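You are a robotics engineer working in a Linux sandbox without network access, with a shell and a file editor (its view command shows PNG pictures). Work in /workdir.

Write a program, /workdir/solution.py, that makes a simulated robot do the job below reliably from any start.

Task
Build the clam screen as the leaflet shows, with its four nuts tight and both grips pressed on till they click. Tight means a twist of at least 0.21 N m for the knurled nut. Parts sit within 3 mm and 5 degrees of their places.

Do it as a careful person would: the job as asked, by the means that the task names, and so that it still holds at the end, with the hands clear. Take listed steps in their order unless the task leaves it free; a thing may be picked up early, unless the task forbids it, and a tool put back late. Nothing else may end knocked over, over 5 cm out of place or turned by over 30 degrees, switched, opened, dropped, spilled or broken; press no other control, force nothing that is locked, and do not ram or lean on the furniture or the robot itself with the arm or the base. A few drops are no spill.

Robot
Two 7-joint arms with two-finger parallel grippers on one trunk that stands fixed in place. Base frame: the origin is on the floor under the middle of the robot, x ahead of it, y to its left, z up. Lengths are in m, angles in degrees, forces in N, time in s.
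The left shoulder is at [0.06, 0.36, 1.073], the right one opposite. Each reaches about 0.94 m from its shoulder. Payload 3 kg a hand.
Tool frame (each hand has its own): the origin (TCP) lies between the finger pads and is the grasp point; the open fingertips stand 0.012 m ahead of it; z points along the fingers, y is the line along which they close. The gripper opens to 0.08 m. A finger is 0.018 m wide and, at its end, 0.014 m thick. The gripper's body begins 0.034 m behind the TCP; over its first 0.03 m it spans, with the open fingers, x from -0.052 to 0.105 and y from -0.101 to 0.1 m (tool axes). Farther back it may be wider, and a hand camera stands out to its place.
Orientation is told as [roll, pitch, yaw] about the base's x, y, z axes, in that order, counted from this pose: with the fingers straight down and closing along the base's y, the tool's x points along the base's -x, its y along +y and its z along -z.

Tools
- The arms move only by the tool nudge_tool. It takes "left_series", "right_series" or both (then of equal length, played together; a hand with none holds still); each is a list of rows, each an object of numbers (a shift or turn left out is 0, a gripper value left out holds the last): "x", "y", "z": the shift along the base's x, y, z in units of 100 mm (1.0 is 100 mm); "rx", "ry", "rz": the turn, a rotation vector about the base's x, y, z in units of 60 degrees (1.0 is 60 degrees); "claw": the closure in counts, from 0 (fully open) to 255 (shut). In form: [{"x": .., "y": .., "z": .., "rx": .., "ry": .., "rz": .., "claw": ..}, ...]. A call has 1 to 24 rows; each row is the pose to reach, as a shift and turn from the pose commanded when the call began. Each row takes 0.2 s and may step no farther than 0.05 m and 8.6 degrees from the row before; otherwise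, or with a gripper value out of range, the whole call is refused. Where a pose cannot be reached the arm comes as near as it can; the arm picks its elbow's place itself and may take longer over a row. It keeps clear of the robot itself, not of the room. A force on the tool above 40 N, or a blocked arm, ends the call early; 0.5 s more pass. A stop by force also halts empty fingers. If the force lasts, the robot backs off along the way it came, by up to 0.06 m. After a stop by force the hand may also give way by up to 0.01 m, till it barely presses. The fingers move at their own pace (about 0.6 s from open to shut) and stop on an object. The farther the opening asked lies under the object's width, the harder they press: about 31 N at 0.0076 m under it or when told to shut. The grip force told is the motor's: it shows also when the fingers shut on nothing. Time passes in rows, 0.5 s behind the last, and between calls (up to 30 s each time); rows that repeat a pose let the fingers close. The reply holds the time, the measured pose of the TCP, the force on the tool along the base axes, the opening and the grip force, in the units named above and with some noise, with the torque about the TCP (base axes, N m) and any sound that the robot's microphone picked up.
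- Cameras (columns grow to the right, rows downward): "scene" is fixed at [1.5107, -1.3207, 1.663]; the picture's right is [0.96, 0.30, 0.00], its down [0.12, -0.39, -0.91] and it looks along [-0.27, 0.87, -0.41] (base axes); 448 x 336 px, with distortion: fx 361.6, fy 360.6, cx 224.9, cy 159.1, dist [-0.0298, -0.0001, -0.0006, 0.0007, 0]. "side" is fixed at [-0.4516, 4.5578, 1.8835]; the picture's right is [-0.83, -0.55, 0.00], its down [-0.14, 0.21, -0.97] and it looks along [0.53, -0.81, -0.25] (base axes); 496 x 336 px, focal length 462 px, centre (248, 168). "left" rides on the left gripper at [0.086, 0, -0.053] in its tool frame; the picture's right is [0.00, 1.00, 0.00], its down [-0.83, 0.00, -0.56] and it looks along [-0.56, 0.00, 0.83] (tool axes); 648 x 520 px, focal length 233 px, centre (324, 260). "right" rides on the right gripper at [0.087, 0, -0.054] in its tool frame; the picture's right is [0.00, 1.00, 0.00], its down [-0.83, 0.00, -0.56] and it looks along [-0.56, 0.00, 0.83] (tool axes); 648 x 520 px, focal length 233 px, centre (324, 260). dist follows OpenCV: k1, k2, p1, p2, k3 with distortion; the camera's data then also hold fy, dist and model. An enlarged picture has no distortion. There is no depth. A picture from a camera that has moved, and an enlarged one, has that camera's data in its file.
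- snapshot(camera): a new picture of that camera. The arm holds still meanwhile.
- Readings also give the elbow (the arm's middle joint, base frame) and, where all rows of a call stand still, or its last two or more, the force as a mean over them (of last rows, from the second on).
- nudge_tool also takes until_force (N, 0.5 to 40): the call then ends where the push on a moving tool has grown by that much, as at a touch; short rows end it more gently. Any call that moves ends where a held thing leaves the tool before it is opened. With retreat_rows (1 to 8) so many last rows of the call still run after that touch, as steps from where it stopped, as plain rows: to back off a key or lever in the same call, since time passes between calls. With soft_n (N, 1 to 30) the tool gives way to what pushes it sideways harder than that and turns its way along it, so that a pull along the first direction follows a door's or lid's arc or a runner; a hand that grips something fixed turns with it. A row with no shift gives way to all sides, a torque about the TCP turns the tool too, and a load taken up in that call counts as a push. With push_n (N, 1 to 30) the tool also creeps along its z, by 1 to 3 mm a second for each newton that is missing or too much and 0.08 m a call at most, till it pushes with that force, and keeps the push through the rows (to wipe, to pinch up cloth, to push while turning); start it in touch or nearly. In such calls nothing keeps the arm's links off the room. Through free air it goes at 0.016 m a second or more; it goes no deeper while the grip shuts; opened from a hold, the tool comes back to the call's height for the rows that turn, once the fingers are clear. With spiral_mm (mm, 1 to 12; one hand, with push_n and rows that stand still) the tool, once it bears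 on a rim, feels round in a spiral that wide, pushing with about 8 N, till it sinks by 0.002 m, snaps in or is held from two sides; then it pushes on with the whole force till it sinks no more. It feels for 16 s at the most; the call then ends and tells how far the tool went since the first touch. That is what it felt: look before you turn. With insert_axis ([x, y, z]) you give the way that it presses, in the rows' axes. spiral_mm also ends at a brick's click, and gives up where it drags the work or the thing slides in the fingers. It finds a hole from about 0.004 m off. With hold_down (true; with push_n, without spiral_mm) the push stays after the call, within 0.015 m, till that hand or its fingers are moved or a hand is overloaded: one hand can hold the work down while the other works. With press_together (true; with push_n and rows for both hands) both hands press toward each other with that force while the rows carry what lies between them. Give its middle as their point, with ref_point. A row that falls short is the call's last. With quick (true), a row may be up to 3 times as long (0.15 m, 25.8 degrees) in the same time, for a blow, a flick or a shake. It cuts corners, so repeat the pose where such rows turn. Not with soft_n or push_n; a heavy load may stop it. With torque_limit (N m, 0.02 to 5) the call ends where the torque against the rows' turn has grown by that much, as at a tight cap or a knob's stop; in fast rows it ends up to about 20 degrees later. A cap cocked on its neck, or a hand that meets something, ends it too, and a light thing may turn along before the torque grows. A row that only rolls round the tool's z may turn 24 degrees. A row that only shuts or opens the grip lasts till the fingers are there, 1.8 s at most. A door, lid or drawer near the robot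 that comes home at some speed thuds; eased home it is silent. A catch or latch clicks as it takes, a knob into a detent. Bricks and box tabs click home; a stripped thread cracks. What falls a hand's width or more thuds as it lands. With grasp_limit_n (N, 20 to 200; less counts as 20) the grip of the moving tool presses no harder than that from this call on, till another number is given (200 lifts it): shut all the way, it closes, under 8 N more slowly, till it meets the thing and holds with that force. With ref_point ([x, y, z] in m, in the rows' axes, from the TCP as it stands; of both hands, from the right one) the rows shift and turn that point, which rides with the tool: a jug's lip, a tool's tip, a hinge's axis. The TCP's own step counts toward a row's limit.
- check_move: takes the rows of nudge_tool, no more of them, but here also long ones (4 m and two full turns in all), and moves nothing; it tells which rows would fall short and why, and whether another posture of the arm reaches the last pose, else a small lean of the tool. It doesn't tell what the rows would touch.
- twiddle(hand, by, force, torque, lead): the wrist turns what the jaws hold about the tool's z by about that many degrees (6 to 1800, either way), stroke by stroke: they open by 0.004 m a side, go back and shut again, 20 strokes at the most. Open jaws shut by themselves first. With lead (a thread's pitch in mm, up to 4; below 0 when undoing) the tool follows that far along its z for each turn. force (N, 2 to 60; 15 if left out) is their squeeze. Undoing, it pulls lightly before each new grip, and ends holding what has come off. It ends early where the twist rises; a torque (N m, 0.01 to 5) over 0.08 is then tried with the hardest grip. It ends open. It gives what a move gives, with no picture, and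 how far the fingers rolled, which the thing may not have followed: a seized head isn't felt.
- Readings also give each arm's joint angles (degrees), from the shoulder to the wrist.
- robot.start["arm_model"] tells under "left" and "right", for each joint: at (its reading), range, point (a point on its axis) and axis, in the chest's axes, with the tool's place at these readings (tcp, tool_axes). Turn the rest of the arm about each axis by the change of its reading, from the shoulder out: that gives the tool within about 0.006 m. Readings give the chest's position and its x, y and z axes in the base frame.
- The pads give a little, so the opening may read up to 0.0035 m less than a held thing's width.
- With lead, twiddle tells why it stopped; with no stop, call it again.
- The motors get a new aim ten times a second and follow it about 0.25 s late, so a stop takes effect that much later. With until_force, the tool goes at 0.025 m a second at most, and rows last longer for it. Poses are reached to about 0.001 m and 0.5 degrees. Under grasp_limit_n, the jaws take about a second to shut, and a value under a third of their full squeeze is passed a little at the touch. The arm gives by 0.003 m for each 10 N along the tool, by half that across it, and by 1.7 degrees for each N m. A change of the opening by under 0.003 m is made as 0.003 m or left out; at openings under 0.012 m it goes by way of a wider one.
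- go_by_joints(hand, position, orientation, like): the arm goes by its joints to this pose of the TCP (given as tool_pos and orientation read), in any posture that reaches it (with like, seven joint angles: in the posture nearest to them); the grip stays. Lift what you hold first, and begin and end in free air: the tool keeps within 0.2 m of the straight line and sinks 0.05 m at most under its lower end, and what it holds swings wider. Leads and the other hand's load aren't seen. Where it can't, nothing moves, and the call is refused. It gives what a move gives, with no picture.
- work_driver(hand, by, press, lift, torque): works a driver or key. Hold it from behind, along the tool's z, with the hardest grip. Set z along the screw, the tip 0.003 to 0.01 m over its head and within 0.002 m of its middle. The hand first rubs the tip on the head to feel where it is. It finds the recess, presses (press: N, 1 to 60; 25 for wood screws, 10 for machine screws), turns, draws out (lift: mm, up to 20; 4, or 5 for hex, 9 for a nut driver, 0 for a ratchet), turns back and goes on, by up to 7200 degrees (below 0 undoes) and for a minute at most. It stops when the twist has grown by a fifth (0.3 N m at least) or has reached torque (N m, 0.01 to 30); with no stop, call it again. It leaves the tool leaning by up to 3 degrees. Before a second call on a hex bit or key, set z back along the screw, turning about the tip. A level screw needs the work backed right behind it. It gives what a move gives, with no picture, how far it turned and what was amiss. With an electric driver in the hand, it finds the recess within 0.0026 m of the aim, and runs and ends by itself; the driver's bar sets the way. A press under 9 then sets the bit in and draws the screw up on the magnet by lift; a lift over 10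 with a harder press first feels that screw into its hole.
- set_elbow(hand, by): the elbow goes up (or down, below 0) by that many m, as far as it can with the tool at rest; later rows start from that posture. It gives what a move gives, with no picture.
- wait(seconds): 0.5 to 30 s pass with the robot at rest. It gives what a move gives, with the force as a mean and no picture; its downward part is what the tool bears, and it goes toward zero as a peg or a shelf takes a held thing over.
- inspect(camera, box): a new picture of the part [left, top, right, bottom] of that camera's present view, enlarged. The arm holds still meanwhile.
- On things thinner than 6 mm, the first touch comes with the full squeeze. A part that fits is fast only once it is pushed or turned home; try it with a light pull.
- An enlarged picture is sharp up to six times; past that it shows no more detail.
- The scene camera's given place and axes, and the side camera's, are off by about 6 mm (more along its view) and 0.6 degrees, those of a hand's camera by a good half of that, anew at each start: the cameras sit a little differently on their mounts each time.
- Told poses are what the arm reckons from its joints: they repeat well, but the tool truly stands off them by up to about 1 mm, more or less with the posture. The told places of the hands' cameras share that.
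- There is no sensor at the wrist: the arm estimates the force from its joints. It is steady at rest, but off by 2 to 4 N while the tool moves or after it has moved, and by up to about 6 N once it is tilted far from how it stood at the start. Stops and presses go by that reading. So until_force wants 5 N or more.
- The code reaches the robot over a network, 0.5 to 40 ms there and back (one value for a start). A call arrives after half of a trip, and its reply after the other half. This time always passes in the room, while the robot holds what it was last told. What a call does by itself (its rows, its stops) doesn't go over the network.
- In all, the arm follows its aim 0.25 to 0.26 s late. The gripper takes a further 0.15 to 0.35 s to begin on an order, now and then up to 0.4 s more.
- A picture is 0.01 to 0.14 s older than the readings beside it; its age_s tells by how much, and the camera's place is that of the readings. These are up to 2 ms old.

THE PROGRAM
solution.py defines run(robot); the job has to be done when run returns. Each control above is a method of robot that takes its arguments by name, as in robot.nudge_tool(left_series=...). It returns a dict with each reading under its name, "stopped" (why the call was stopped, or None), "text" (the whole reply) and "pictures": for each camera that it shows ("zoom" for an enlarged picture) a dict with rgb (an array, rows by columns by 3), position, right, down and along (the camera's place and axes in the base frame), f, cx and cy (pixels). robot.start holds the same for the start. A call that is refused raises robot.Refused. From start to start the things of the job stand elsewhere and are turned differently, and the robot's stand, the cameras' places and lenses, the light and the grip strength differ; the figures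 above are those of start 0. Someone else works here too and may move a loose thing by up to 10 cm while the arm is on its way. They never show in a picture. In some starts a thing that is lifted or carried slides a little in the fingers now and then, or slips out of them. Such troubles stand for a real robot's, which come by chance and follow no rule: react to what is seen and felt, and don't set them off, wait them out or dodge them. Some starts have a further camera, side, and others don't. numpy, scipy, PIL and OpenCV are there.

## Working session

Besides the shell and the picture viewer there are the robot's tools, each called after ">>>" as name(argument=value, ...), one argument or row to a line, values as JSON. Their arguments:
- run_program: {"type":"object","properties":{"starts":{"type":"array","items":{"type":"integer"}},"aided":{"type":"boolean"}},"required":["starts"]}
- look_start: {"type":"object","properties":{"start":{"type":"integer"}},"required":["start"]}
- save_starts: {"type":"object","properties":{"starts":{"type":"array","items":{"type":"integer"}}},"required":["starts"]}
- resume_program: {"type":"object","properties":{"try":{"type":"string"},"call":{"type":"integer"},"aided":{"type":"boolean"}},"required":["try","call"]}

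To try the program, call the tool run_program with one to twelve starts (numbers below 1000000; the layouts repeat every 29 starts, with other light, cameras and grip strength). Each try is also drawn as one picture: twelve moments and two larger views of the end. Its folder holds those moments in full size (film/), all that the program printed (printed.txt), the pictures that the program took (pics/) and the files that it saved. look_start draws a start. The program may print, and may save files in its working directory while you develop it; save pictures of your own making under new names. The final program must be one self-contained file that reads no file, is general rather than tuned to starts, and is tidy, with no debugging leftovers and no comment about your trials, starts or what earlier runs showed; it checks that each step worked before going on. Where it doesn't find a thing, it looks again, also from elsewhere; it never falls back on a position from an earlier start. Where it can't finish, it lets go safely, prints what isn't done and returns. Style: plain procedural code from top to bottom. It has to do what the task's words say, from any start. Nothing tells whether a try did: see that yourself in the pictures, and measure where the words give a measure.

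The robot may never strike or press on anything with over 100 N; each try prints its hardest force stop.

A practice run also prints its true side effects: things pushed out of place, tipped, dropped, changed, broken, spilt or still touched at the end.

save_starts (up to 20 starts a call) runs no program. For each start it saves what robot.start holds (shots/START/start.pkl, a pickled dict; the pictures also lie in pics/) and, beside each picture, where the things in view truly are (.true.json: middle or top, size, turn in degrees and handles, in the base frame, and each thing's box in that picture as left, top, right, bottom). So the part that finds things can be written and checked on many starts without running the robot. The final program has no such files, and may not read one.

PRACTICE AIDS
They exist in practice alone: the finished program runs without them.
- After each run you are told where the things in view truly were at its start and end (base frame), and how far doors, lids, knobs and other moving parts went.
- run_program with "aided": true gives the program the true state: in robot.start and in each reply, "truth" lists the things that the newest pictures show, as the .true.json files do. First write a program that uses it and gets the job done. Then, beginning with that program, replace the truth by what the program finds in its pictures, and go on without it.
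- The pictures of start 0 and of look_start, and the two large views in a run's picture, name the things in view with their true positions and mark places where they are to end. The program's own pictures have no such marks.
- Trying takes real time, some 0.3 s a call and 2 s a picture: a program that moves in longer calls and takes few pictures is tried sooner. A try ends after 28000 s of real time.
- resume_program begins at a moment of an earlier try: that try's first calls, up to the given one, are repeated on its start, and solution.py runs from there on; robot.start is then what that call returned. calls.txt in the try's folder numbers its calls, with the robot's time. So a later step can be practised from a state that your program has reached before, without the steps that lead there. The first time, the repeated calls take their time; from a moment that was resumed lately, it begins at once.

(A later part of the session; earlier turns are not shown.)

```bash
cd /workdir; cat src/20_see.py src/30_chart.py src/40_fit.py
```

```text
# ---------------------------------------------------------------- cameras

EYE = np.array([0.0865, 0, -0.0535])
CAMERA = np.array([[0, -0.8267, -0.5627], [1, 0, 0], [0, -0.5627, 0.8267]])


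def mounted(view, error=None):
    """The view with its camera's pose: that of the tool, put right by the mount's shift and turn and by the arm's sag."""
    error = np.r_[S['mount'][view['hand']], S['sag'][view['hand']]] if error is None else error
    point, axes = view['told'][0] - UP * error[6], view['told'][1]
    return dict(view, tool=(point, axes), eye=point + axes @ (EYE + error[:3]), axes=axes @ CAMERA @ turn(error[3:6]), layers={})


def project(view, points):
    local = (points - view['eye']) @ view['axes']
    return local[..., :2] / np.maximum(local[..., 2:], 1e-3) * view['f'] + [view['cx'], view['cy']]


def on_plane(view, pixels, z):
    flat = (np.asarray(pixels, float) - [view['cx'], view['cy']]) / view['f']
    ray = np.concatenate([flat, np.ones_like(flat[..., :1])], -1) @ view['axes'].T
    return view['eye'] + ray * (z - view['eye'][2]) / np.minimum(ray[..., 2:], -1e-6)


def sample(view, image, points):
    pixels = (project(view, points) - 0.5).astype(np.float32)
    return cv2.remap(image, pixels[..., 0], pixels[..., 1], cv2.INTER_LINEAR, borderMode=cv2.BORDER_REPLICATE)


def look(hand):
    picture = act('snapshot', camera=hand)['pictures'][hand]
    view = mounted(dict(picture, hand=hand, told=(reading(hand, 'tool_pos'), pose(hand)[1]), width=float(reading(hand, 'gripper_width'))))
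    keep(view)  #D
    return view


def eye_pose(point, axes, distance, pixel=(324, 260)):
    """TCP pose that shows a point at the given pixel and distance."""
    ray = CAMERA @ unit(np.array([pixel[0] - 324, pixel[1] - 260, 233.]))
    return point - axes @ (EYE + ray * distance), axes


def hole_at(view, guess, span, radius=0.0037):
    """Middle of the dark hole within `span` of the guess, on the guess's level, or None."""
    ticks = np.arange(-span - 0.008, span + 0.0081, 0.00025)
    grid = guess + np.stack(np.broadcast_arrays(ticks[:, None], ticks[None], 0.), -1)
    image = view['rgb'].max(2).astype(np.float32)
    patch = sample(view, image, grid)
    reach = np.hypot(*np.mgrid[-28:29, -28:29]) * 0.00025
    core, rim = (cv2.filter2D(patch, -1, k / k.sum()) for k in
                 (reach < radius - 0.0003, (reach > radius + 0.0007) & (reach < 0.007)))
    depth = (1 - core / np.maximum(rim, 1))[32:-32, 32:-32]
    if depth.max() < 0.3:
        return None
    middle = grid[32:-32, 32:-32].reshape(-1, 3)[depth.argmax()]
    spokes = np.array([towards(a) for a in np.arange(32) * 11.25])
    radii, each = np.arange(0.001, 0.0071, 0.0001), np.arange(32)
    terms = np.c_[spokes[:, :2], np.ones(32)]
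    for _ in range(3):
        profile = sample(view, image, middle + spokes[:, None] * radii[:, None])
        level = (np.median(profile[:, -12:], axis=1) + np.percentile(profile[:, :15], 30)) / 2
        dark = profile < level[:, None]
        good = dark.any(1) & ~dark[:, -1]
        if good.sum() < 20:
            return None
        last = np.minimum(len(radii) - 1 - dark[:, ::-1].argmax(1), len(radii) - 2)
        rise = np.maximum(profile[each, last + 1] - profile[each, last], 1e-3)
        edge, weight = radii[last] + 0.0001 * (level - profile[each, last]) / rise, good * 1.
        for _ in range(4):
            circle = np.linalg.lstsq(terms * weight[:, None], edge * weight, rcond=None)[0]
            miss = edge - terms @ circle
            weight = good / np.sqrt(1 + (miss / 0.0002) ** 4)
        middle = middle + [circle[0], circle[1], 0]
    return middle if abs(circle[2] - radius + 0.0002) < 0.0009 and np.median(np.abs(miss)) < 0.0003 else None


# ---------------------------------------------------------------- colours and the chart of the table

CELL = 0.002
GRID = np.stack(np.meshgrid(np.arange(0.44, 1.06, CELL), np.arange(-0.84, 0.76, CELL), [0.], indexing='ij'), -1)[:, :, 0]


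def cell_of(points):
    index = np.rint((np.asarray(points)[..., :2] - GRID[0, 0, :2]) / CELL).astype(int)
    return np.clip(index[..., 0], 0, GRID.shape[0] - 1), np.clip(index[..., 1], 0, GRID.shape[1] - 1)


def raw_tones(rgb):
    red, green, blue = np.log(rgb.astype(np.float32) + 4).transpose(2, 0, 1)
    return np.stack([red - green, blue - (red + green) / 2, (red + green + blue) / 3], -1)


def learn_table(view):
    """Notes the table's own colour as this camera shows it."""
    tones = sample(view, raw_tones(view['rgb']), GRID[80:250:2, 170:-150:2] + UP * TABLE).reshape(-1, 3)
    usual = np.median(tones, 0)
    for _ in range(3):
        usual = np.median(tones[np.abs(tones - usual)[:, :2].max(1) < 0.06], 0)
    S['usual'][view['hand']] = usual


def in_sight(view, points):
    """Which points lie in the picture and aren't hidden by the hand or by the view's `hidden` shapes."""
    origin, axes = view['tool']
    free = np.zeros(view['rgb'].shape[:2], np.uint8)
    free[2:-2, 2:-2] = 1
    half = view['width'] / 2
    shapes = [[(x, sign * (half + y), z) for x in (-0.013, 0.013) for y, z in
               ((-0.004, 0.017), (0.017, 0.017), (-0.004, -0.02), (0.034, -0.036), (0.004, -0.036))] for sign in (1, -1)]
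    shapes.append([(x, y, z) for x in (-0.06, 0.033) for y in (-0.11, 0.11) for z in (-0.029, -0.05)])
    for shape in [origin + np.array(shape) @ axes.T for shape in shapes] + view.get('hidden', []):
        outline = project(view, shape)
        cv2.fillConvexPoly(free, cv2.convexHull(np.clip(outline, -2e4, 2e4).astype(np.int32)), 0)
    return (sample(view, free, points) > 0) & ((points - view['eye']) @ view['axes'][:, 2] > 0.01)


def ramp(value, low, high):
    return np.clip((value - low) / (high - low), 0, 1)


def paint(tone, name):
    """How much the tones look like a material, from 0 to 1."""
    red, cool, light = tone[..., 0], tone[..., 1], tone[..., 2]
    if name == 'red':
        return ramp(red, 0.45, 0.8)
    if name == 'blue':
        return ramp(cool - 0.5 * red, 0.45, 0.8)
    if name == 'brass':
        return ramp(-cool - 0.8 * np.maximum(red - 0.15, 0), 0.15, 0.4)
    plain = ramp(np.abs(red), 0.35, 0.2)
    if name == 'black':
        return ramp(-light, 0.6, 0.9) * plain * ramp(cool, -0.1, 0.0)
    if name == 'dark':
        return plain * (ramp(-light, 0.2, 1.4) + ramp(cool, -0.02, 0.25) * ramp(-light, 0.3, 0.6)) * 0.6
    if name == 'steel':
        return ramp(cool, 0.02, 0.1) * ramp(cool - 0.5 * red, 0.65, 0.5) * plain * ramp(light, -1.0, -0.65)
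    return ramp(np.hypot(red, cool), 0.09, 0.05) * ramp(light, -1.0, -0.7)


def chart(views, z, *materials):
    """Where the materials show on the level z, each cell taken mostly from the steepest view."""
    points = GRID + UP * z
    total, weights = 0, 1e-9
    for view in views:
        weight = in_sight(view, points) * unit(view['eye'] - points)[..., 2] ** 20
        total = total + sample(view, layer(view, materials), points) * weight
        weights = weights + weight
    return (total / weights).astype(np.float32)


def layer(view, materials):
    if materials not in view['layers']:
        tone = raw_tones(view['rgb']) - S['usual'][view['hand']]
        view['layers'][materials] = np.max([paint(tone, name) for name in materials], 0)
    return view['layers'][materials]


def table_top(views):
    """Distance of each cell from the table's rim, zero off the table."""
    labels, _ = ndimage.label(ndimage.binary_opening(chart(views, TABLE, 'table') > 0.5, iterations=3))
    large = np.isin(labels, 1 + np.flatnonzero(np.bincount(labels[:, 210:-190].ravel())[1:] > 3000))
    hull = cv2.convexHull(cv2.findNonZero(large.astype(np.uint8)))
    return ndimage.distance_transform_edt(cv2.fillConvexPoly(np.zeros(large.shape, np.uint8), hull, 1)) * CELL


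def matches(image, around, shape, radius, count, least, allowed):
    """Places (x, y, yaw, score) where `image` fills a shape and `around` leaves the zones round it empty.

    shape(along, across) gives the zones, the filled one first, from the distances to its middle.
    """
    size = int(radius / CELL) + 1
    x, y = np.mgrid[-size:size + 1, -size:size + 1] * CELL
    rows, columns = np.nonzero(image > 0.5)
    found = []
    if not len(rows):
        return found
    window = np.s_[max(0, rows.min() - size):rows.max() + size, max(0, columns.min() - size):columns.max() + size]
    best, angles = np.full(image[window].shape, -1.), np.zeros(image[window].shape)
    for yaw in np.arange(0, 180, 180 / size):
        cos, sin, _ = towards(yaw)
        zones = shape(np.abs(x * cos + y * sin), np.abs(y * cos - x * sin))
        means = [cv2.filter2D(source[window], -1, zone / zone.sum(), borderType=cv2.BORDER_CONSTANT)
                 for source, zone in zip((image, around, around), zones)]
        score = means[0] - np.max(means[1:], 0)
        angles[score > best] = yaw
        best = np.maximum(best, score)
    best[~allowed[window]] = -1
    while len(found) < count and best.max() > least:
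        cell = np.unravel_index(best.argmax(), best.shape)
        found.append((*GRID[window][cell][:2], angles[cell], best[cell]))
        along, across, _ = np.abs((GRID[window] - GRID[window][cell]) @ spin(angles[cell])).transpose(2, 0, 1)
        same_way = np.abs(wrap(angles - angles[cell], 180)) < 20
        best[shape(along / 1.6, across / 1.6)[0] & same_way | shape(along * 1.5, across)[0]] = -1
    return found


def oblong(length, width, gap, ends=False):
    def zones(along, across):
        along, across = along - length / 2, across - width / 2
        core, beyond = (along < 0) & (across < 0), np.maximum(along, across) < gap
        if ends:
            return core, beyond & (across > 0.002) & (along < 0), beyond & (along > 0.003) & (across < 0)
        return core, beyond & ~core
    return zones


def ring(along, across):
    off = np.abs(np.maximum(along - 0.138, across - 0.085))
    return off < 0.01, (off > 0.013) & (off < 0.025)


def disc(radius):
    size = int(radius / CELL)
    return (np.hypot(*np.mgrid[-size:size + 1, -size:size + 1]) * CELL <= radius).astype(np.uint8)


# ---------------------------------------------------------------- fitting outlines

def make_part(kind, x, y, z, yaw):
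    return dict(kind=kind, at=np.array([x, y, z]), axes=spin(yaw))


def make_frame(place, rise=0.):
    return make_part('frame', *place[:2], TABLE + 0.01 + rise, place[2])


def place_of(part):
    return np.r_[part['at'][:2], heading(part['axes'][:, 0])]


def placed(part, points):
    return part['at'] + np.asarray(points) @ part['axes'].T


def corners(part):
    return placed(part, (np.indices((2, 2, 2)).reshape(3, -1).T - 0.5) * SIZE[part['kind']])


def apart(one, other):
    """How far two places of a part differ, at its ends."""
    ends = np.array([[1, 0, 0], [-1, 0, 0]]) * SIZE[one['kind']][0] / 2 * (one['kind'] != 'nut')
    return np.linalg.norm(placed(one, ends) - placed(other, ends), axis=1).max()


def rim_of(kind):
    """Points on a part's outline: x, y, the outward direction, and the outline's lowest and highest z."""
    length, width, height = SIZE[kind]
    if kind == 'grip':
        return None
    if kind == 'nut':
        return np.array([[*towards(a)[:2] * 0.0135, *towards(a)[:2], -0.003, 0.009] for a in range(0, 360, 15)])
    if kind == 'frame':
        rows = [(u, 0.085 + s * 0.0115, 0, s) for u in np.arange(0.008, 0.121, 0.016) for s in (1, -1)]
        rows += [(0.138 + s * 0.0115, v, s, 0) for v in np.arange(0.012, 0.065, 0.01) for s in (1, -1)]
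        levels = 0.009, 0.009
    elif kind == 'bar':
        rows = [(u, 0.005, 0, 1) for u in np.arange(0.004, 0.07, 0.008)] + [(0.0955, 0.0007, 1, 0)]
        levels = 0.0024, 0.0024
    else:
        along = [0.0165 + 0.033 * i + 0.004 * k for i in range(3) for k in range(-2, 3)] + list(np.arange(0.108, 0.145, 0.005))
        rows = [(u, width / 2, 0, 1) for u in along] + [(length / 2, v, 1, 0) for v in (0.002, 0.007)]
        levels = -height / 2 + 0.002 * (kind == 'red'), height / 2
    return np.array([(a * x, b * y, a * nx, b * ny, *levels) for x, y, nx, ny in rows for a in (1, -1) for b in (1, -1)])


def strip_rims(kind):
    """A strip's outline with its two holes, for close views."""
    top = SIZE[kind][2] / 2
    holes = [(*(towards(a)[:2] * 0.0035 + (u, 0)), *-towards(a)[:2], top, top) for u in (-0.135, 0.135) for a in range(0, 360, 30)]
    return [(np.concatenate([rim_of(kind), holes]), (kind,))]


def flat_outline(rim, eye):
    """Points of a rim as they bound the part from the eye, with the outline's direction and the outward one."""
    facing = ((eye[:2] - rim[:, :2]) * rim[:, 2:4]).sum(1) > 0
    outward = rim[:, 2:5] * [1, 1, 0]
    return np.c_[rim[:, :2], np.where(facing, rim[:, 4], rim[:, 5])], np.cross(UP, outward), outward


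def grip_outline(eye):
    """The same for a grip, which is round."""
    axis, near = np.array([1., 0, 0]), unit(eye * [0, 1, 1])
    side = np.cross(axis, near)
    rows = []
    for u in np.arange(-0.024, 0.028, 0.004):
        radius = np.interp(u, (-0.026, -0.015, 0.003), (0.0125, 0.0125, 0.011))
        cos = min(radius / (eye @ near), 1)
        for outward in (near * cos + sign * side * math.sqrt(1 - cos ** 2) for sign in (1, -1)):
            rows.append((axis * u + outward * radius, axis, outward))
    for sign, circles in ((1, [(0.03, 0.011)]), (-1, [(-0.03, 0.0085), (-0.026, 0.0125)])):
        for offset in np.linspace(-0.006, 0.006, 5):
            points = [axis * u + side * offset + near * half * math.sqrt(radius ** 2 - offset ** 2)
                      for u, radius in circles for half in (1, -1)]
            point = max(points, key=lambda p: sign * unit(p - eye)[0])
            rows.append((point, unit(np.cross(axis, point)), axis * sign))
    return np.array(rows).transpose(1, 0, 2)


def edge_marks(view, image, part, rim, span):
    """The picture's edges near the outline: outline points, edge points, normals of their sight planes, grain."""
    eye = (view['eye'] - part['at']) @ part['axes']
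    local, tangent, outward = grip_outline(eye) if rim is None else flat_outline(rim, eye)
    points, tangent, outward = placed(part, local), tangent @ part['axes'].T, outward @ part['axes'].T
    normal = unit(np.cross(tangent, points - view['eye']))
    normal *= np.sign((normal * outward).sum(1))[:, None]
    grain = np.abs((points - view['eye']) @ view['axes'][:, 2]) / view['f']
    offsets = np.linspace(-1, 1, 61) * (span + 4 * grain[:, None])
    probes = points[:, None] + normal[:, None] * offsets[..., None]
    shift = (tangent * np.minimum(3 * grain, 0.002)[:, None])[:, None]
    profile = np.mean([sample(view, image, probes + shift * d) for d in np.linspace(-1, 1, 5)], 0)
    drop = ndimage.gaussian_filter1d(-np.gradient(profile, axis=1), 2, axis=1)
    best = (drop * (1 - 0.3 * np.linspace(-1, 1, 61) ** 2))[:, 5:-5].argmax(1) + 5
    near = np.abs(offsets - np.take_along_axis(offsets, best[:, None], 1)) < np.maximum(2.5 * grain, span / 5)[:, None]
    mass = np.maximum(drop, 0) * near
    edge = (mass * offsets).sum(1) / (mass.sum(1) + 1e-6)
    visible = in_sight(view, probes[:, ::10]).all(1)
    return local[visible], (points + normal * edge[:, None])[visible], normal[visible], grain[visible], mass.sum(1)[visible]


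def fit(views, part, span, loose=(0.0005, 0.2), rims=None, drift=0.02):
    """The part moved onto its outline in the views, with the share of the outline that was seen.

    `loose` tells how far its height (m) and its tilt (degrees) may be off, `drift` how far its place.
    """
    rims = rims or [(rim_of(part['kind']), (MATERIAL[part['kind']],))]
    layers = [(view, layer(view, materials), rim) for view in views for rim, materials in rims]
    doubt = np.array([drift, drift, loose[0], 1e-4, math.radians(loose[1]), 1e-4 if part['kind'] == 'nut' else 10 * drift, 2e-4])
    total = np.zeros(7)
    for reach in (span, span, span / 2, 0.0015, 0.0015):
        marks = [edge_marks(view, image, part, rim, reach) for view, image, rim in layers]
        local, edge, normal, grain, mass = (np.concatenate(column) for column in zip(*marks))
        if len(local) < 6:
            return dict(part, seen=0., miss=1., doubt=doubt)
        gap = ((edge - placed(part, local)) * normal).sum(1)
        normal = normal @ part['axes']
        terms = np.c_[normal, np.cross(local, normal), grain / 0.001]
        noise = 0.00015 + 0.4 * grain + 0.0003 * np.abs(normal[:, 2])
        trust = ramp(mass, 0.2, 0.5) / noise ** 2
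        step = np.zeros(7)
        for scale in np.geomspace(reach + 0.001, 0.0003, 8):
            weight = trust / (1 + ((gap - terms @ step) / (scale + noise)) ** 2) ** 2
            matrix = terms.T @ (terms * weight[:, None]) + np.diag(doubt ** -2)
            step = np.linalg.solve(matrix, terms.T @ (gap * weight) - np.r_[total[:6], 0] / doubt ** 2)
        total += step
        part = dict(part, at=placed(part, step[:3]), axes=part['axes'] @ turn(step[3:6]))
    miss = np.abs(gap - terms @ step) / noise
    return dict(part, seen=float(np.mean((miss < 2) & (mass > 0.3))), miss=float(np.mean(np.minimum(miss, 2) ** 2)),
                doubt=np.sqrt(np.diag(np.linalg.inv(matrix))))
```

```bash
cd /workdir; cat src/50_find.py src/60_plan.py
```

```text
# ---------------------------------------------------------------- finding the parts

def find_nuts(views, on_table):
    brass = chart(views, 0.731, 'brass')
    spots = matches(brass, brass, lambda a, b: (np.hypot(a, b) < 0.012, np.abs(np.hypot(a, b) - 0.021) < 0.003),
                    0.025, 12, 0.35, on_table)
    spots = [spot for i, spot in enumerate(spots) if all(math.dist(spot[:2], other[:2]) > 0.02 for other in spots[:i])]
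    return [fit(views, make_part('nut', x, y, 0.729, 0), 0.006, (0.003, 0.1)) for x, y, _, _ in spots]


def nut_shape(tilt):
    """A nut's disc and collar, each as the points of its two rims, about the nut's middle."""
    circle = np.array([towards(a) for a in range(0, 360, 20)])
    pieces = [np.r_[circle * radius + UP * low, circle * radius + UP * high]
              for radius, low, high in ((0.0135, -0.003, 0.009), (0.0065, -0.009, -0.003))]
    return np.array(pieces) @ turn([0, math.radians(tilt), 0]).T


def rest_height(kind, tipped=0):
    """How high the middle of a small part lies over the table; a nut may be tipped back by some degrees."""
    return -nut_shape(TILT[kind] - tipped)[..., 2].min() if kind in TILT else SIZE[kind][2] / 2


def fit_lie(views, nut, span, bias):
    """Of the ways in which a nut can lie, on the table or on other things, the one that best fills its silhouettes.

    `bias` is the share by which another way must do better than upright on the table.
    """
    ticks = np.arange(-span - 0.03, span + 0.0301, 0.001)
    lies = [(kind, nut['axes'] @ spin(yaw)) for kind in TILT for yaw in (range(0, 360, 8) if TILT[kind] % 180 else (0,))]
    shapes = {kind: nut_shape(TILT[kind]) for kind in TILT}
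    evidence = [layer(view, ('brass',)) - (1 - layer(view, ('brass',))) * (1 - 0.7 * layer(view, ('steel', 'blue', 'red')))
                for view in views]
    found = []
    for level in TABLE + np.array([0, 0.012, 0.02, 0.028, 0.038, 0.045]):
        plane = at_height(nut['at'], level + 0.01) + np.stack(np.broadcast_arrays(ticks[:, None], ticks[None], 0.), -1)
        weights = [(in_sight(view, plane) / (view['eye'][2] - level - 0.01) ** 2).astype(np.float32) for view in views]
        brass = [sample(view, image, plane) * weight for view, image, weight in zip(views, evidence, weights)]
        for kind, axes in lies[int(level > TABLE):]:
            part = dict(kind=kind, at=at_height(nut['at'], level - shapes[kind][..., 2].min()), axes=axes)
            masks = np.zeros((len(views), 61, 61), np.float32)
            for view, mask in zip(views, masks):
                for piece in on_plane(view, project(view, placed(part, shapes[kind])), level + 0.01) - nut['at']:
                    cv2.fillConvexPoly(mask, cv2.convexHull(np.rint(piece[:, 1::-1] * 16000 + 480).astype(np.int32)), 1, shift=4)
            score = sum(cv2.matchTemplate(image, mask, cv2.TM_CCORR) for image, mask in zip(brass, masks))
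            i, j = np.unravel_index(score.argmax(), score.shape)
            area = sum((weight[i:i + 61, j:j + 61] * mask).sum() for weight, mask in zip(weights, masks))
            part.update(at=at_height(plane[i + 30, j + 30], part['at'][2]), seen=float(score.max() / (area + 1)))
            found.append((score.max() * (1 - bias * (kind != 'nut') - 0.03 * (level > TABLE)), part))
    best = max(f[0] for f in found)  #D
    note('lie', {k: '%.3f' % (max(f[0] for f in found if f[1]['kind'] == k) / best) for k in TILT})  #D
    return max(found, key=lambda entry: entry[0])[1]


def fit_grip(views, grip, span):
    """Fits a grip both ways round and keeps the better one."""
    both = [fit(views, dict(grip, axes=grip['axes'] @ spin(yaw)), span, (0.0005, 0.5)) for yaw in (0, 180)]
    both[0]['other'], both[1]['other'] = both[1]['miss'], both[0]['miss']  #D
    return min(both, key=lambda part: part['miss'])


def find_grips(views, on_table):
    black = chart(views, 0.732, 'black') * np.where(on_table, 1, 0.5).astype(np.float32)
    solid = np.maximum(black, chart(views, 0.74, 'red', 'blue') * on_table)
    spots = matches(black, solid, oblong(0.058, 0.02, 0.012, True), 0.048, 4, 0.45, on_table)
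    return [dict(fit_grip(views, make_part('grip', x, y, 0.732, yaw), 0.005), score=score) for x, y, yaw, score in spots]


def misfit(views, strip):
    """Share of a notched strip's silhouette in which the views disagree with it."""
    edges = np.r_[-0.148, [0.033 * i + d for i in range(-3, 4) for d in (-0.005, 0.005)], 0.148]
    boxes = [[(u, v, z) for u in ends for v in (-0.011, 0.011) for z in (-0.008, 0 if i % 2 else 0.008)]
             for i, ends in enumerate(zip(edges, edges[1:]))]
    boxes = placed(strip, np.array(boxes) @ turn([math.pi / 2 * (strip['kind'] == 'tipped'), 0, 0]))
    probes = placed(strip, lattice((-0.12, 0.12), (-0.025, 0.025), (0, 0), step=0.0007))[None, ::3]
    wrong, count = 0, 1
    for view in views:
        shape = np.zeros(view['rgb'].shape[:2], np.uint8)
        for box in np.clip(project(view, boxes) - 0.5, -2e3, 2e3):
            cv2.fillConvexPoly(shape, cv2.convexHull(np.rint(box * 16).astype(np.int32)), 1, shift=4)
        inner, outer = (sample(view, f(shape, None), probes) > 0 for f in (cv2.erode, cv2.dilate))
        blue, visible = sample(view, layer(view, ('blue',)), probes) > 0.5, in_sight(view, probes)
        wrong += (visible & np.where(blue, ~outer, inner)).sum()
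        count += (visible & outer).sum()
    return wrong / count


def fit_notched(views, strip, span):
    """Fits a notched strip upright and on either side, and keeps the best."""
    fits = [fit(views, dict(strip, kind=kind, axes=strip['axes'] @ spin(yaw)), span, (0.02, 5))
            for kind, yaw in (('blue', 0), ('tipped', 0), ('tipped', 180))]
    note('lie', ['%.3f %.2f' % (misfit(views, part), part['seen']) for part in fits])  #D
    return min(fits, key=lambda part: misfit(views, part) + 0.003 * (part['kind'] == 'tipped'))


def find_strips(views, on_table, kind):
    image = chart(views, 0.738, kind) * on_table
    spots = matches(image, image, oblong(0.296, 0.018, 0.012), 0.162, 2, 0.4, on_table)
    strips = [fit(views, make_part(kind, x, y, 0.736, yaw), 0.012, (0.02, 5)) for x, y, yaw, _ in spots]
    return [fit_notched(views, strip, 0.005) for strip in strips] if kind == 'blue' else strips


def find_bars(views, on_table):
    steel = chart(views, 0.738, 'steel') * (1 - cv2.dilate(chart(views, 0.738, 'blue'), disc(0.008)))
    thin = steel - cv2.morphologyEx(steel, cv2.MORPH_OPEN, disc(0.009))
    spots = matches(thin, thin, oblong(0.19, 0.008, 0.008), 0.105, 9, 0.42, on_table)
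    return [fit(views, make_part('bar', x, y, 0.738, yaw), 0.008, (0.02, 5)) for x, y, yaw, _ in spots]


def built(*kinds):
    """The seats that hold their part."""
    return [seat for seat in S['seats'] if seat['filled'] and seat['kind'] in (kinds or NEEDED)]


def loose(*kinds):
    return [part for part in S['loose'] if part['kind'] in kinds]


def frame_rims():
    """Outline of the frame, with the topmost strip in place of a long side that is covered."""
    rim = rim_of('frame')
    rims = []
    for v in (-0.085, 0.085):
        for seat in [seat for seat in built('blue', 'red') if seat['at'][1] * v > 0][-1:]:
            rims.append((rim_of(seat['kind']) + [0, v, 0, 0, seat['at'][2], seat['at'][2]], (seat['kind'],)))
            rim = rim[(rim[:, 3] == 0) | (rim[:, 1] * v < 0)]
    return rims + [(rim, ('steel',))]


def find_frame(views):
    image = chart(views, 0.74, 'steel', 'blue', 'red')
    for x, y, yaw, _ in matches(image, image, ring, 0.2, 1, 0.3, S['top'] > 0.03):
        before = heading(S['frame']['axes'][:, 0]) if 'frame' in S else 90
        frame = fit(views, make_frame((x, y, before + wrap(yaw - before, 180))), 0.008, rims=frame_rims())
        if frame['seen'] > 0.4:
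            return frame
    raise Trouble('the frame is not in sight')


def on_frame(seat, frame=None):
    frame = frame or S['frame']
    return dict(seat, at=placed(frame, seat['at']), axes=frame['axes'] @ seat['axes'])


def footprint(part, margin):
    local = np.abs((GRID - at_height(part['at'], 0)) @ spin(heading(part['axes'][:, 0])))
    return (local[..., 0] < SIZE[part['kind']][0] / 2 + margin) & (local[..., 1] < SIZE[part['kind']][1] / 2 + margin)


def is_seated(views, seat):
    """Whether the views show a part in its seat; a nut or grip that is out of their sight counts as it did before."""
    goal = on_frame(seat)
    if seat['kind'] in ('nut', 'grip'):
        rise, radius, material = (0.007, 0.009, 'brass') if seat['kind'] == 'nut' else (0.02, 0.005, 'black')
        probes = goal['at'] + UP * rise + np.array([[towards(a) * radius for a in range(0, 360, 30)]])
        shares = [sample(view, layer(view, (material,)), probes).mean() for view in views if in_sight(view, probes).all()]
        note('seated', seat['kind'], np.round(shares, 2))  #D
        return bool(min(shares) > 0.6) if shares else seat['filled']
    found = fit(views, goal, 0.005, (0.001, 0.5))
    aside = np.abs((corners(found) - corners(goal)) @ goal['axes'][:, 1]).max()
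    note('seated', seat['kind'], len(views), '%.2f %.1f' % (found['seen'], aside * 1000))  #D
    return found['seen'] > 0.35 and aside < 0.005


def resting(part):
    """The part, raised where it would reach into the table."""
    return dict(part, at=at_height(part['at'], max(part['at'][2], TABLE + SIZE[part['kind']][2] / 2 - 0.0005)))


def next_seat():
    return next((seat for seat in S['seats'] if not (seat['filled'] and seat['fast'])), None)


def without(views, seats):
    return [dict(view, hidden=[corners(on_frame(seat)) for seat in seats]) for view in views]


def find_loose(views, kind):
    on_table = S['top'] > 0
    if kind == 'bar':
        return find_bars(without(views, built('bar')), S['top'] > 0.025)
    if kind == 'nut':
        views = without(views, built('nut'))
        nuts = [fit_lie(views, nut, 0.02, 0.03) for nut in find_nuts(views, on_table | on_table.any(1)[:, None])]
        return [dict(nut, score=on_table[cell_of(nut['at'])]) for nut in nuts]
    if kind == 'grip':
        return find_grips(without(views, built()), on_table)
    return find_strips(without(views, built(kind)), on_table, kind)


def take_stock(views):
    """Finds the frame, the loose parts and what else stands on the table."""
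    S['frame'] = find_frame(views)
    seat = next_seat()
    if seat:
        seat['filled'] = is_seated(views, seat)
    S['loose'] = []
    for kind in NEEDED:
        missing = NEEDED[kind] - len(built(kind))
        kept = []
        for part in sorted(find_loose(views, kind) if missing else [], key=lambda part: -part['seen'] - part.get('score', 0)):
            if part['seen'] > 0.35 and all(np.linalg.norm(part['at'] - other['at']) > 0.012 for other in kept):
                kept.append(resting(part))
        S['loose'] += kept[:missing]
    views = without(views, built())
    racks = chart(views, 0.73, 'black') * (S['top'] > 0.006) > 0.5
    for part in [S['frame']] + loose('grip'):
        racks &= ~footprint(part, 0.006)
    bare = chart(views, TABLE, 'table', 'red', 'blue', 'black')
    behind = (GRID[..., 0] > 0.85) & (S['top'] > 0).any(0)
    tall = cv2.morphologyEx(((bare < 0.5) & behind).astype(np.uint8), cv2.MORPH_OPEN, disc(0.025)) > 0
    S['ground'] = np.where(tall & ~footprint(S['frame'], 0.01), 0.95, np.where(ndimage.binary_opening(racks), 0.732, TABLE))
    note('stock', brief(S['frame']), ''.join(part['kind'][:2] + ' ' for part in S['loose']), [errors(part) for part in S['loose']])  #D


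# ---------------------------------------------------------------- room for the hands

def lattice(*spans, step):
    return np.stack(np.meshgrid(*[np.linspace(a, b, 1 + math.ceil((b - a) / step)) for a, b in spans]), -1).reshape(-1, 3)


def stamp(top, points):
    np.maximum.at(top, cell_of(points), points[:, 2])


def solid(part):
    points = lattice(*[(-size / 2, size / 2) for size in SIZE[part['kind']]], step=0.0016)
    if part['kind'] == 'nut':
        points = points[np.hypot(points[:, 0], points[:, 1]) < 0.0141]
    if part['kind'] == 'frame':
        points = points[(np.abs(points[:, 0]) > 0.126) | (np.abs(points[:, 1]) > 0.073)]
        points = np.concatenate([points] + [lattice((u - r, u + r), (v - r, v + r), (z, z), step=0.0016)
                                            for u, v, r, z in STUDS + PEGS])
    return placed(part, points)


def heights(parts):
    top = S['ground'].copy()
    for part in parts:
        stamp(top, solid(part))
    return top


def things(but=None):
    return [part for part in S['loose'] if part is not but] + [S['frame']] + [on_frame(seat) for seat in built()]


def finger_points(width):
    return np.array([(x, sign * (width / 2 + t * thickness), z) for x in (-0.009, -0.003, 0.003, 0.009) for sign in (1, -1)
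                     for z, thickness in ((0.012, 0.014), (0.002, 0.015), (-0.008, 0.018), (-0.02, 0.024), (-0.03, 0.028))
                     for t in (0, 0.25, 0.5, 0.75, 1)])


BODY = np.concatenate([
    lattice((-0.021, 0.021), (-0.101, 0.101), (-0.034, -0.034), step=0.008),
    lattice((-0.032, 0.032), (-0.103, 0.103), (-0.055, -0.055), step=0.008),
    lattice((0.08, 0.095), (-0.017, 0.017), (-0.048, -0.048), step=0.008),
    lattice((0.035, 0.105), (-0.017, 0.017), (-0.062, -0.062), step=0.008),
    lattice((0.113, 0.113), (-0.017, 0.017), (-0.09, -0.076), step=0.008),
    lattice((-0.052, -0.03), (-0.03, 0.03), (-0.09, -0.043), step=0.008),
    [(*towards(a)[:2] * radius, z) for a in range(0, 360, 10) for radius, z in ((0.048, -0.11), (0.06, -0.15), (0.09, -0.2), (0.08, -0.25))]])


def room(top, poses, width):
    """Height by which the hand clears everything in each pose, less the margins wanted."""
    points, axes = np.array([p for p, _ in poses]), np.array([r for _, r in poses])
    least = []
    for shape, spread, margin in ((finger_points(width), 3, 0.0012), (BODY, 7, 0.005)):
        hand = points[:, None] + shape @ axes.transpose(0, 2, 1)
        least.append((hand[..., 2] - ndimage.maximum_filter(top, spread)[cell_of(hand)]).min(1) - margin)
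    return np.minimum(*least)


def strain(hand, poses, top, width):
    """Cost of each pose: infinite where the hand doesn't fit or reach, small where it does with ease and hasn't failed."""
    cost = np.full(len(poses), np.inf)
    free = np.flatnonzero(room(top, poses, width) > 0)
    if len(free):
        slack = postures(hand, [poses[i] for i in free])[1]
        cost[free] = np.where(slack > 1, (np.maximum(25 - slack, 0) / 12) ** 2 + ramp(slack, 60, 0) / 4, np.inf)
    points, axes = np.array([p for p, _ in poses]), np.array([r for _, r in poses])
    for _, point, tried in [entry for entry in S['tried'] if entry[0] == hand]:
        cost += 2 * ramp(np.linalg.norm(points - point, axis=1), 0.016, 0.006) * ramp(angle_between(axes, tried), 40, 0)
    return cost


def reach_from(hand, points):
    return np.hypot(points[..., 0] - 0.06, points[..., 1] - 0.36 * SIDE[hand])


# ---------------------------------------------------------------- where the frame goes

def frame_points(places, local):
    """World points of the frame's local points, for each place (x, y, yaw)."""
    cos, sin = np.cos(np.radians(places[..., 2:])), np.sin(np.radians(places[..., 2:]))
    u, v = np.asarray(local).T[:2]
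    return np.stack([places[..., :1] + cos * u - sin * v, places[..., 1:2] + sin * u + cos * v], -1)


def stretch(places):
    """The longest reach that building on the frame asks of an arm there."""
    studs = frame_points(places, STUDS)
    strips = reach_from('left', frame_points(places, [(u, v) for v in (-0.085, 0.085) for u in (-0.06, 0.06)]))
    bars = reach_from('right', frame_points(places, [(-0.099, 0), (0.099, 0)])) - 0.03
    return np.max([np.minimum(reach_from('left', studs), reach_from('right', studs)).max(-1),
                   strips.reshape(-1, 2, 2).min(-1).max(-1), bars.max(-1)], 0)


def movable(part):
    return part['kind'] in ('grip', *TILT) and not part.get('stuck')


def plan_slide():
    """The best straight slide of the frame: its places along the way, or None if none helps."""
    start = place_of(S['frame'])
    fixed = heights([part for part in S['loose'] if not movable(part)]) > TABLE + 0.001
    gap = ndimage.distance_transform_edt(~fixed) * CELL
    outline = lattice((-0.15, 0.15), (-0.097, 0.097), (0, 0), step=0.008)
    outline = outline[(np.abs(outline[:, 0]) > 0.149) | (np.abs(outline[:, 1]) > 0.096)]
    places = np.stack(np.meshgrid(np.arange(0.58, 0.9, 0.005), np.arange(-0.25, 0.2, 0.01), start[2] + np.arange(-100, 101, 2.5)),
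                      -1).reshape(-1, 3)
    places = places[stretch(places) < min(stretch(start[None])[0] - 0.005, 0.83)]
    cells = cell_of(frame_points(places, outline))
    clear, inland = gap[cells].min(1), S['top'][cells].min(1)
    cost = (np.maximum(stretch(places), 0.745) + 0.02 * np.hypot(*(places - start)[:, :2].T)
            + 0.00005 * np.abs(places[:, 2] - start[2]) + 0.3 * np.maximum(0.025 - clear, 0) + 0.3 * np.maximum(0.012 - inland, 0))
    for part in filter(movable, S['loose']):
        cost += 0.002 * (np.linalg.norm(frame_points(places, outline[::3]) - part['at'][:2], axis=-1).min(1) < 0.04)
    cost[(clear < 0.008) | (inland <= 0)] = np.inf
    tight = min(gap[cell_of(frame_points(start, outline))].min() - 0.002, 0.008)
    for i in np.argsort(cost)[:np.isfinite(cost).sum()]:
        way = np.linspace(start, places[i], 25)
        if gap[cell_of(frame_points(way, outline))].min() >= tight:
            return way
    return None


def hand_cloud(point, axes):
    arm = [(0, 0, -z) for z in (0.2, 0.25, 0.3)]
    return point + np.concatenate([BODY[::5], arm]) @ axes.T


def plan_drag(first, last):
    """Poses at which the two hands take a post each, and hold it at the end, to slide the frame between two places."""
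    frames = [make_frame(place) for place in (first, last)]
    tops = [heights(S['loose'] + [frame] + [on_frame(seat, frame) for seat in built()]) for frame in frames]
    options = {}
    for hand in SIDE:
        options[hand] = []
        for u, v, _, tip in STUDS + PEGS:
            ends = [placed(frame, (u, v, tip - (0.008 if built() or not v else 0.018))) for frame in frames]
            ahead = bearing(hand, ends[0])
            grips = [(tool(ahead + side * SIDE[hand], pitch), abs(pitch) / 100)
                     for side in range(0, 241, 30) for pitch in (-20, 0, 15, 30, 42)]
            cost = np.array([extra for _, extra in grips])
            for end, top in zip(ends, tops):
                near = np.linalg.norm(GRID[..., :2] - end[:2], axis=-1) < 0.009
                cost += strain(hand, [(end, axes) for axes, _ in grips], np.where(near, TABLE, top), 0.024)
            options[hand] += [(c, ends, axes) for c, (axes, _) in zip(cost, grips) if np.isfinite(c)]
    pairs = [(left[0] + right[0] + 10 * max(0.27 - np.linalg.norm(left[1][0] - right[1][0]), 0), left[1:], right[1:])
             for left in options['left'] for right in options['right']
             if np.linalg.norm(left[1][0] - right[1][0]) > 0.15 and all(left[1][i][1] > right[1][i][1] + 0.1 for i in (0, 1))]
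    for _, left, right in sorted(pairs, key=lambda pair: pair[0]):
        if all(cdist(hand_cloud(left[0][i], left[1]), hand_cloud(right[0][i], right[1])).min() > 0.07 for i in (0, 1)):
            return dict(left=left, right=right)
    return None


# ---------------------------------------------------------------- how to hold a part

def make_hold(kind, along, side, pitch, roll, tip, opening, cost):
    """A way to hold a part: its place in the tool's frame, with the fingertips `tip` above its middle and `along` to the camera's side.

    A round part may be taken with the hand turned about it; `level` gives its axes with that turn taken out.
    """
    axes = tool(side, pitch, roll)
    rise = tip + 0.012 * math.cos(math.radians(pitch)) + 0.009 * abs(math.sin(math.radians(pitch)))
    tcp = along * towards(side) - rise * tool(side, 0, roll)[:, 2]
    square = {'nut': side, 'upturned': 180 * (pitch > 0)}.get(kind, side - wrap(side, 90))
    width = SIZE[kind][int(square % 180 != 90)]
    return dict(kind=kind, at=-axes.T @ tcp, axes=axes.T, level=tool(square, pitch).T, width=width, opening=width + opening,
                cost=cost + (0.014 - opening) * 100)


def levelled(hold):
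    return dict(hold, axes=hold['level'])


def holds_for(kind, building):
    """The ways to hold a part for building it in, or for only moving it."""
    if kind == 'nut' and building:
        rows = [(0, side, 0, 0, -0.0065, 0) for side in range(0, 360, 15)]
    elif kind == 'nut':
        rows = [(along, side, pitch, 0, -0.0065, abs(pitch) / 60 + abs(along) * 250)
                for along in (-0.004, 0, 0.004) for side in range(0, 360, 10) for pitch in (-15, 0, 20, 35, 45)]
    elif kind == 'upturned':
        rows = [(along, side, pitch, 0, -0.0065, 3 * (-30 < pitch < 48) + abs(along) * 250)
                for along in (-0.004, 0, 0.004) for side in range(0, 360, 10) for pitch in (-30, -15, 0, 20, 35, 48)]
    elif kind in FALLEN:
        rows = [(along + 0.006 * towards(side)[0], side + askew, pitch, 0, 0.0025 - rest_height(kind),
                 3 * ((side, pitch) not in ((0, -30), (180, 48))) + abs(askew) / 8 + abs(along) * 500)
                for along in (-0.004, 0, 0.004) for side in range(0, 360, 90 if kind == 'on edge' else 180)
                for askew in range(-24, 25, 8) for pitch in (-30, -15, 0, 20, 35, 48)]
    elif kind == 'grip' and building:
        rows = [(0.011, 180, pitch, roll, -0.009, abs(pitch + 25) / 10 + abs(roll) / 10)
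                for pitch in (-30, -25, -18) for roll in (-12, 0, 12)]
    elif kind == 'grip':
        rows = [(along, side, pitch, roll, -0.008, abs(pitch) / 60 + abs(roll) / 20 + abs(along) * 60)
                for along in (-0.019, -0.01, 0, 0.01, 0.019) for side in (0, 180) for pitch in (-20, 0, 20, 35, 45)
                for roll in (-18, 0, 18)]
        rows += [(0, side, pitch, 0, -0.008, 1 + abs(pitch) / 60) for side in (90, 270) for pitch in (-20, 0, 20, 35, 45)]
    elif kind == 'tipped':
        rows = [(along, side, pitch, 0, tip, abs(pitch) / 25 + abs(along) * 20 + tip * 100) for side in (0, 180)
                for along in (-0.0825, -0.05, -0.0165, 0.0165, 0.05, 0.0825) for pitch in (-8, 0, 8) for tip in (0.004, 0.006)]
    elif kind == 'bar':
        rows = [(along, side, pitch, roll, tip, abs(pitch) / 20 + abs(roll) / 15 + abs(along - 0.008) * 40 + (tip + 0.006) * 200)
                for along in (-0.015, 0, 0.008, 0.02) for side in (0, 180) for pitch in (-12, 0, 15)
                for roll in (-23, -18, -10, 0, 10, 18, 23) for tip in (-0.006, -0.004)]
    else:
        tip = -0.006 if kind == 'blue' else -0.003
        rows = [(along, side, pitch, 0, tip + less, abs(pitch) / 25 + cost + less * 1000) for side in (0, 180)
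                for along, cost in ((0.1, 3), (0.0825, 0.8), (0.066, 0.3), (0.05, 0), (0.0165, 2), (-0.0165, 3), (-0.05, 4))
                for pitch in (-22, -15, -8, 0, 10, 20, 30, 40) for less in (0, 0.002)]
    return [make_hold(kind, *row[:5], opening, row[5]) for row in rows for opening in (0.014, 0.007)]


def tool_pose(part, hold):
    axes = part['axes'] @ hold['axes'].T
    return part['at'] - axes @ hold['at'], axes


def carried(hand):
    point, axes = pose(hand)
    return dict(S['hold'][hand], at=point + axes @ S['hold'][hand]['at'], axes=axes @ S['hold'][hand]['axes'])


def ways_to_take(hand, part, building):
    """The holds with which the hand gets at the part where it lies, each with its whole cost, best first."""
    top = heights(things(but=part))
    holds = holds_for(part['kind'], building)
    ways = []
    for opening in set(hold['opening'] for hold in holds):
        some = [hold for hold in holds if hold['opening'] == opening]
        poses = [tool_pose(part, hold) for hold in some]
        cost = strain(hand, poses, top, opening) + 3 * reach_from(hand, part['at'])
        ways += [dict(hold, cost=hold['cost'] + c) for hold, c in zip(some, cost) if np.isfinite(c)]
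    return sorted(ways, key=lambda hold: hold['cost'])


def best_way(hand, holds, goals, top):
    """The cheapest (cost, hold, goal) that sets a part down at one of the goals."""
    pairs = [(hold, goal) for hold in holds for goal in goals]
    if not pairs:
        return np.inf, None, None
    poses = [tool_pose(dict(goal, at=goal['at'] + UP * 0.003), levelled(hold)) for hold, goal in pairs]
    cost = strain(hand, poses, top, holds[0]['width'] + 0.006) + [hold['cost'] + goal.get('cost', 0) for hold, goal in pairs]
    return cost.min(), *pairs[cost.argmin()]


def free_spots(part, mover, user, top, keep_out):
    """Places to which one arm can move a small part, handy for the arm that will take it next, each with its cost."""
    radius = max(SIZE[part['kind']]) / 2
    gap = ndimage.distance_transform_edt(~((top > TABLE + 0.001) | keep_out | footprint(part, 0))) * CELL - radius
    inland = S['top'] - radius - 0.03 * (part['kind'] in FALLEN)
    reach = reach_from(user, GRID)
    cost = (100 * np.maximum(0.035 - gap, 0) + 50 * np.maximum(0.03 - inland, 0) + 30 * np.maximum(reach - 0.72, 0)
            + 10 * np.maximum(0.56 - reach, 0) + 2 * np.linalg.norm(GRID[..., :2] - part['at'][:2], axis=-1))
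    cost[(gap < 0.008) | (inland < 0.008) | (reach > 0.78) | (reach_from(mover, GRID) > 0.85)] = np.inf
    spots = []
    while len(spots) < 14 and np.isfinite(cost.min()):
        cell = np.unravel_index(cost.argmin(), cost.shape)
        spots.append((GRID[cell], cost[cell]))
        cost[np.linalg.norm(GRID - GRID[cell], axis=-1) < 0.05] = np.inf
    return spots


def shift_goals(part, mover, user, top, keep_out):
    """Poses in which to set a small part down, each with its cost and with how the part will lie `after` that.

    A fallen nut is best tipped back as far as a hand can lean: an upturned one then stands on edge, any other upright.
    """
    kind = part['kind']
    if kind == 'grip':
        turns = [(yaw, 0, min(abs(yaw), 100) / 50) for yaw in (0, 30, -30, 60, -60, 90, -90, 135, -135, 180)]
    else:
        turns = [(yaw, tipped, 0 if tipped else 8) for yaw in range(0, 360, 45) for tipped in {0, min(TILT[kind], 78)}]
    goals = []
    for spot, cost in free_spots(part, mover, user, top, keep_out):
        for yaw, tipped, extra in turns:
            lie = kind if not tipped else 'on edge' if kind == 'upturned' else 'nut'
            after = make_part(lie, *spot[:2], TABLE + rest_height(lie), bearing(user, spot) + yaw)
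            goals.append(dict(kind=kind, at=at_height(spot, TABLE + rest_height(kind, tipped)), after=after, cost=cost + extra,
                              axes=after['axes'] @ turn([0, -math.radians(tipped), 0])))
    for lie in {goal['after']['kind'] for goal in goals} & {'grip', 'on edge'}:
        some = [goal for goal in goals if goal['after']['kind'] == lie]
        hold = min(holds_for(lie, True), key=lambda hold: hold['cost'])
        poses = [tool_pose(goal['after'], hold) for goal in some]
        for goal, cost in zip(some, strain(user, poses, ndimage.maximum_filter(top, 5), hold['opening'])):
            goal['cost'] += min(cost, 5)
    return goals
```

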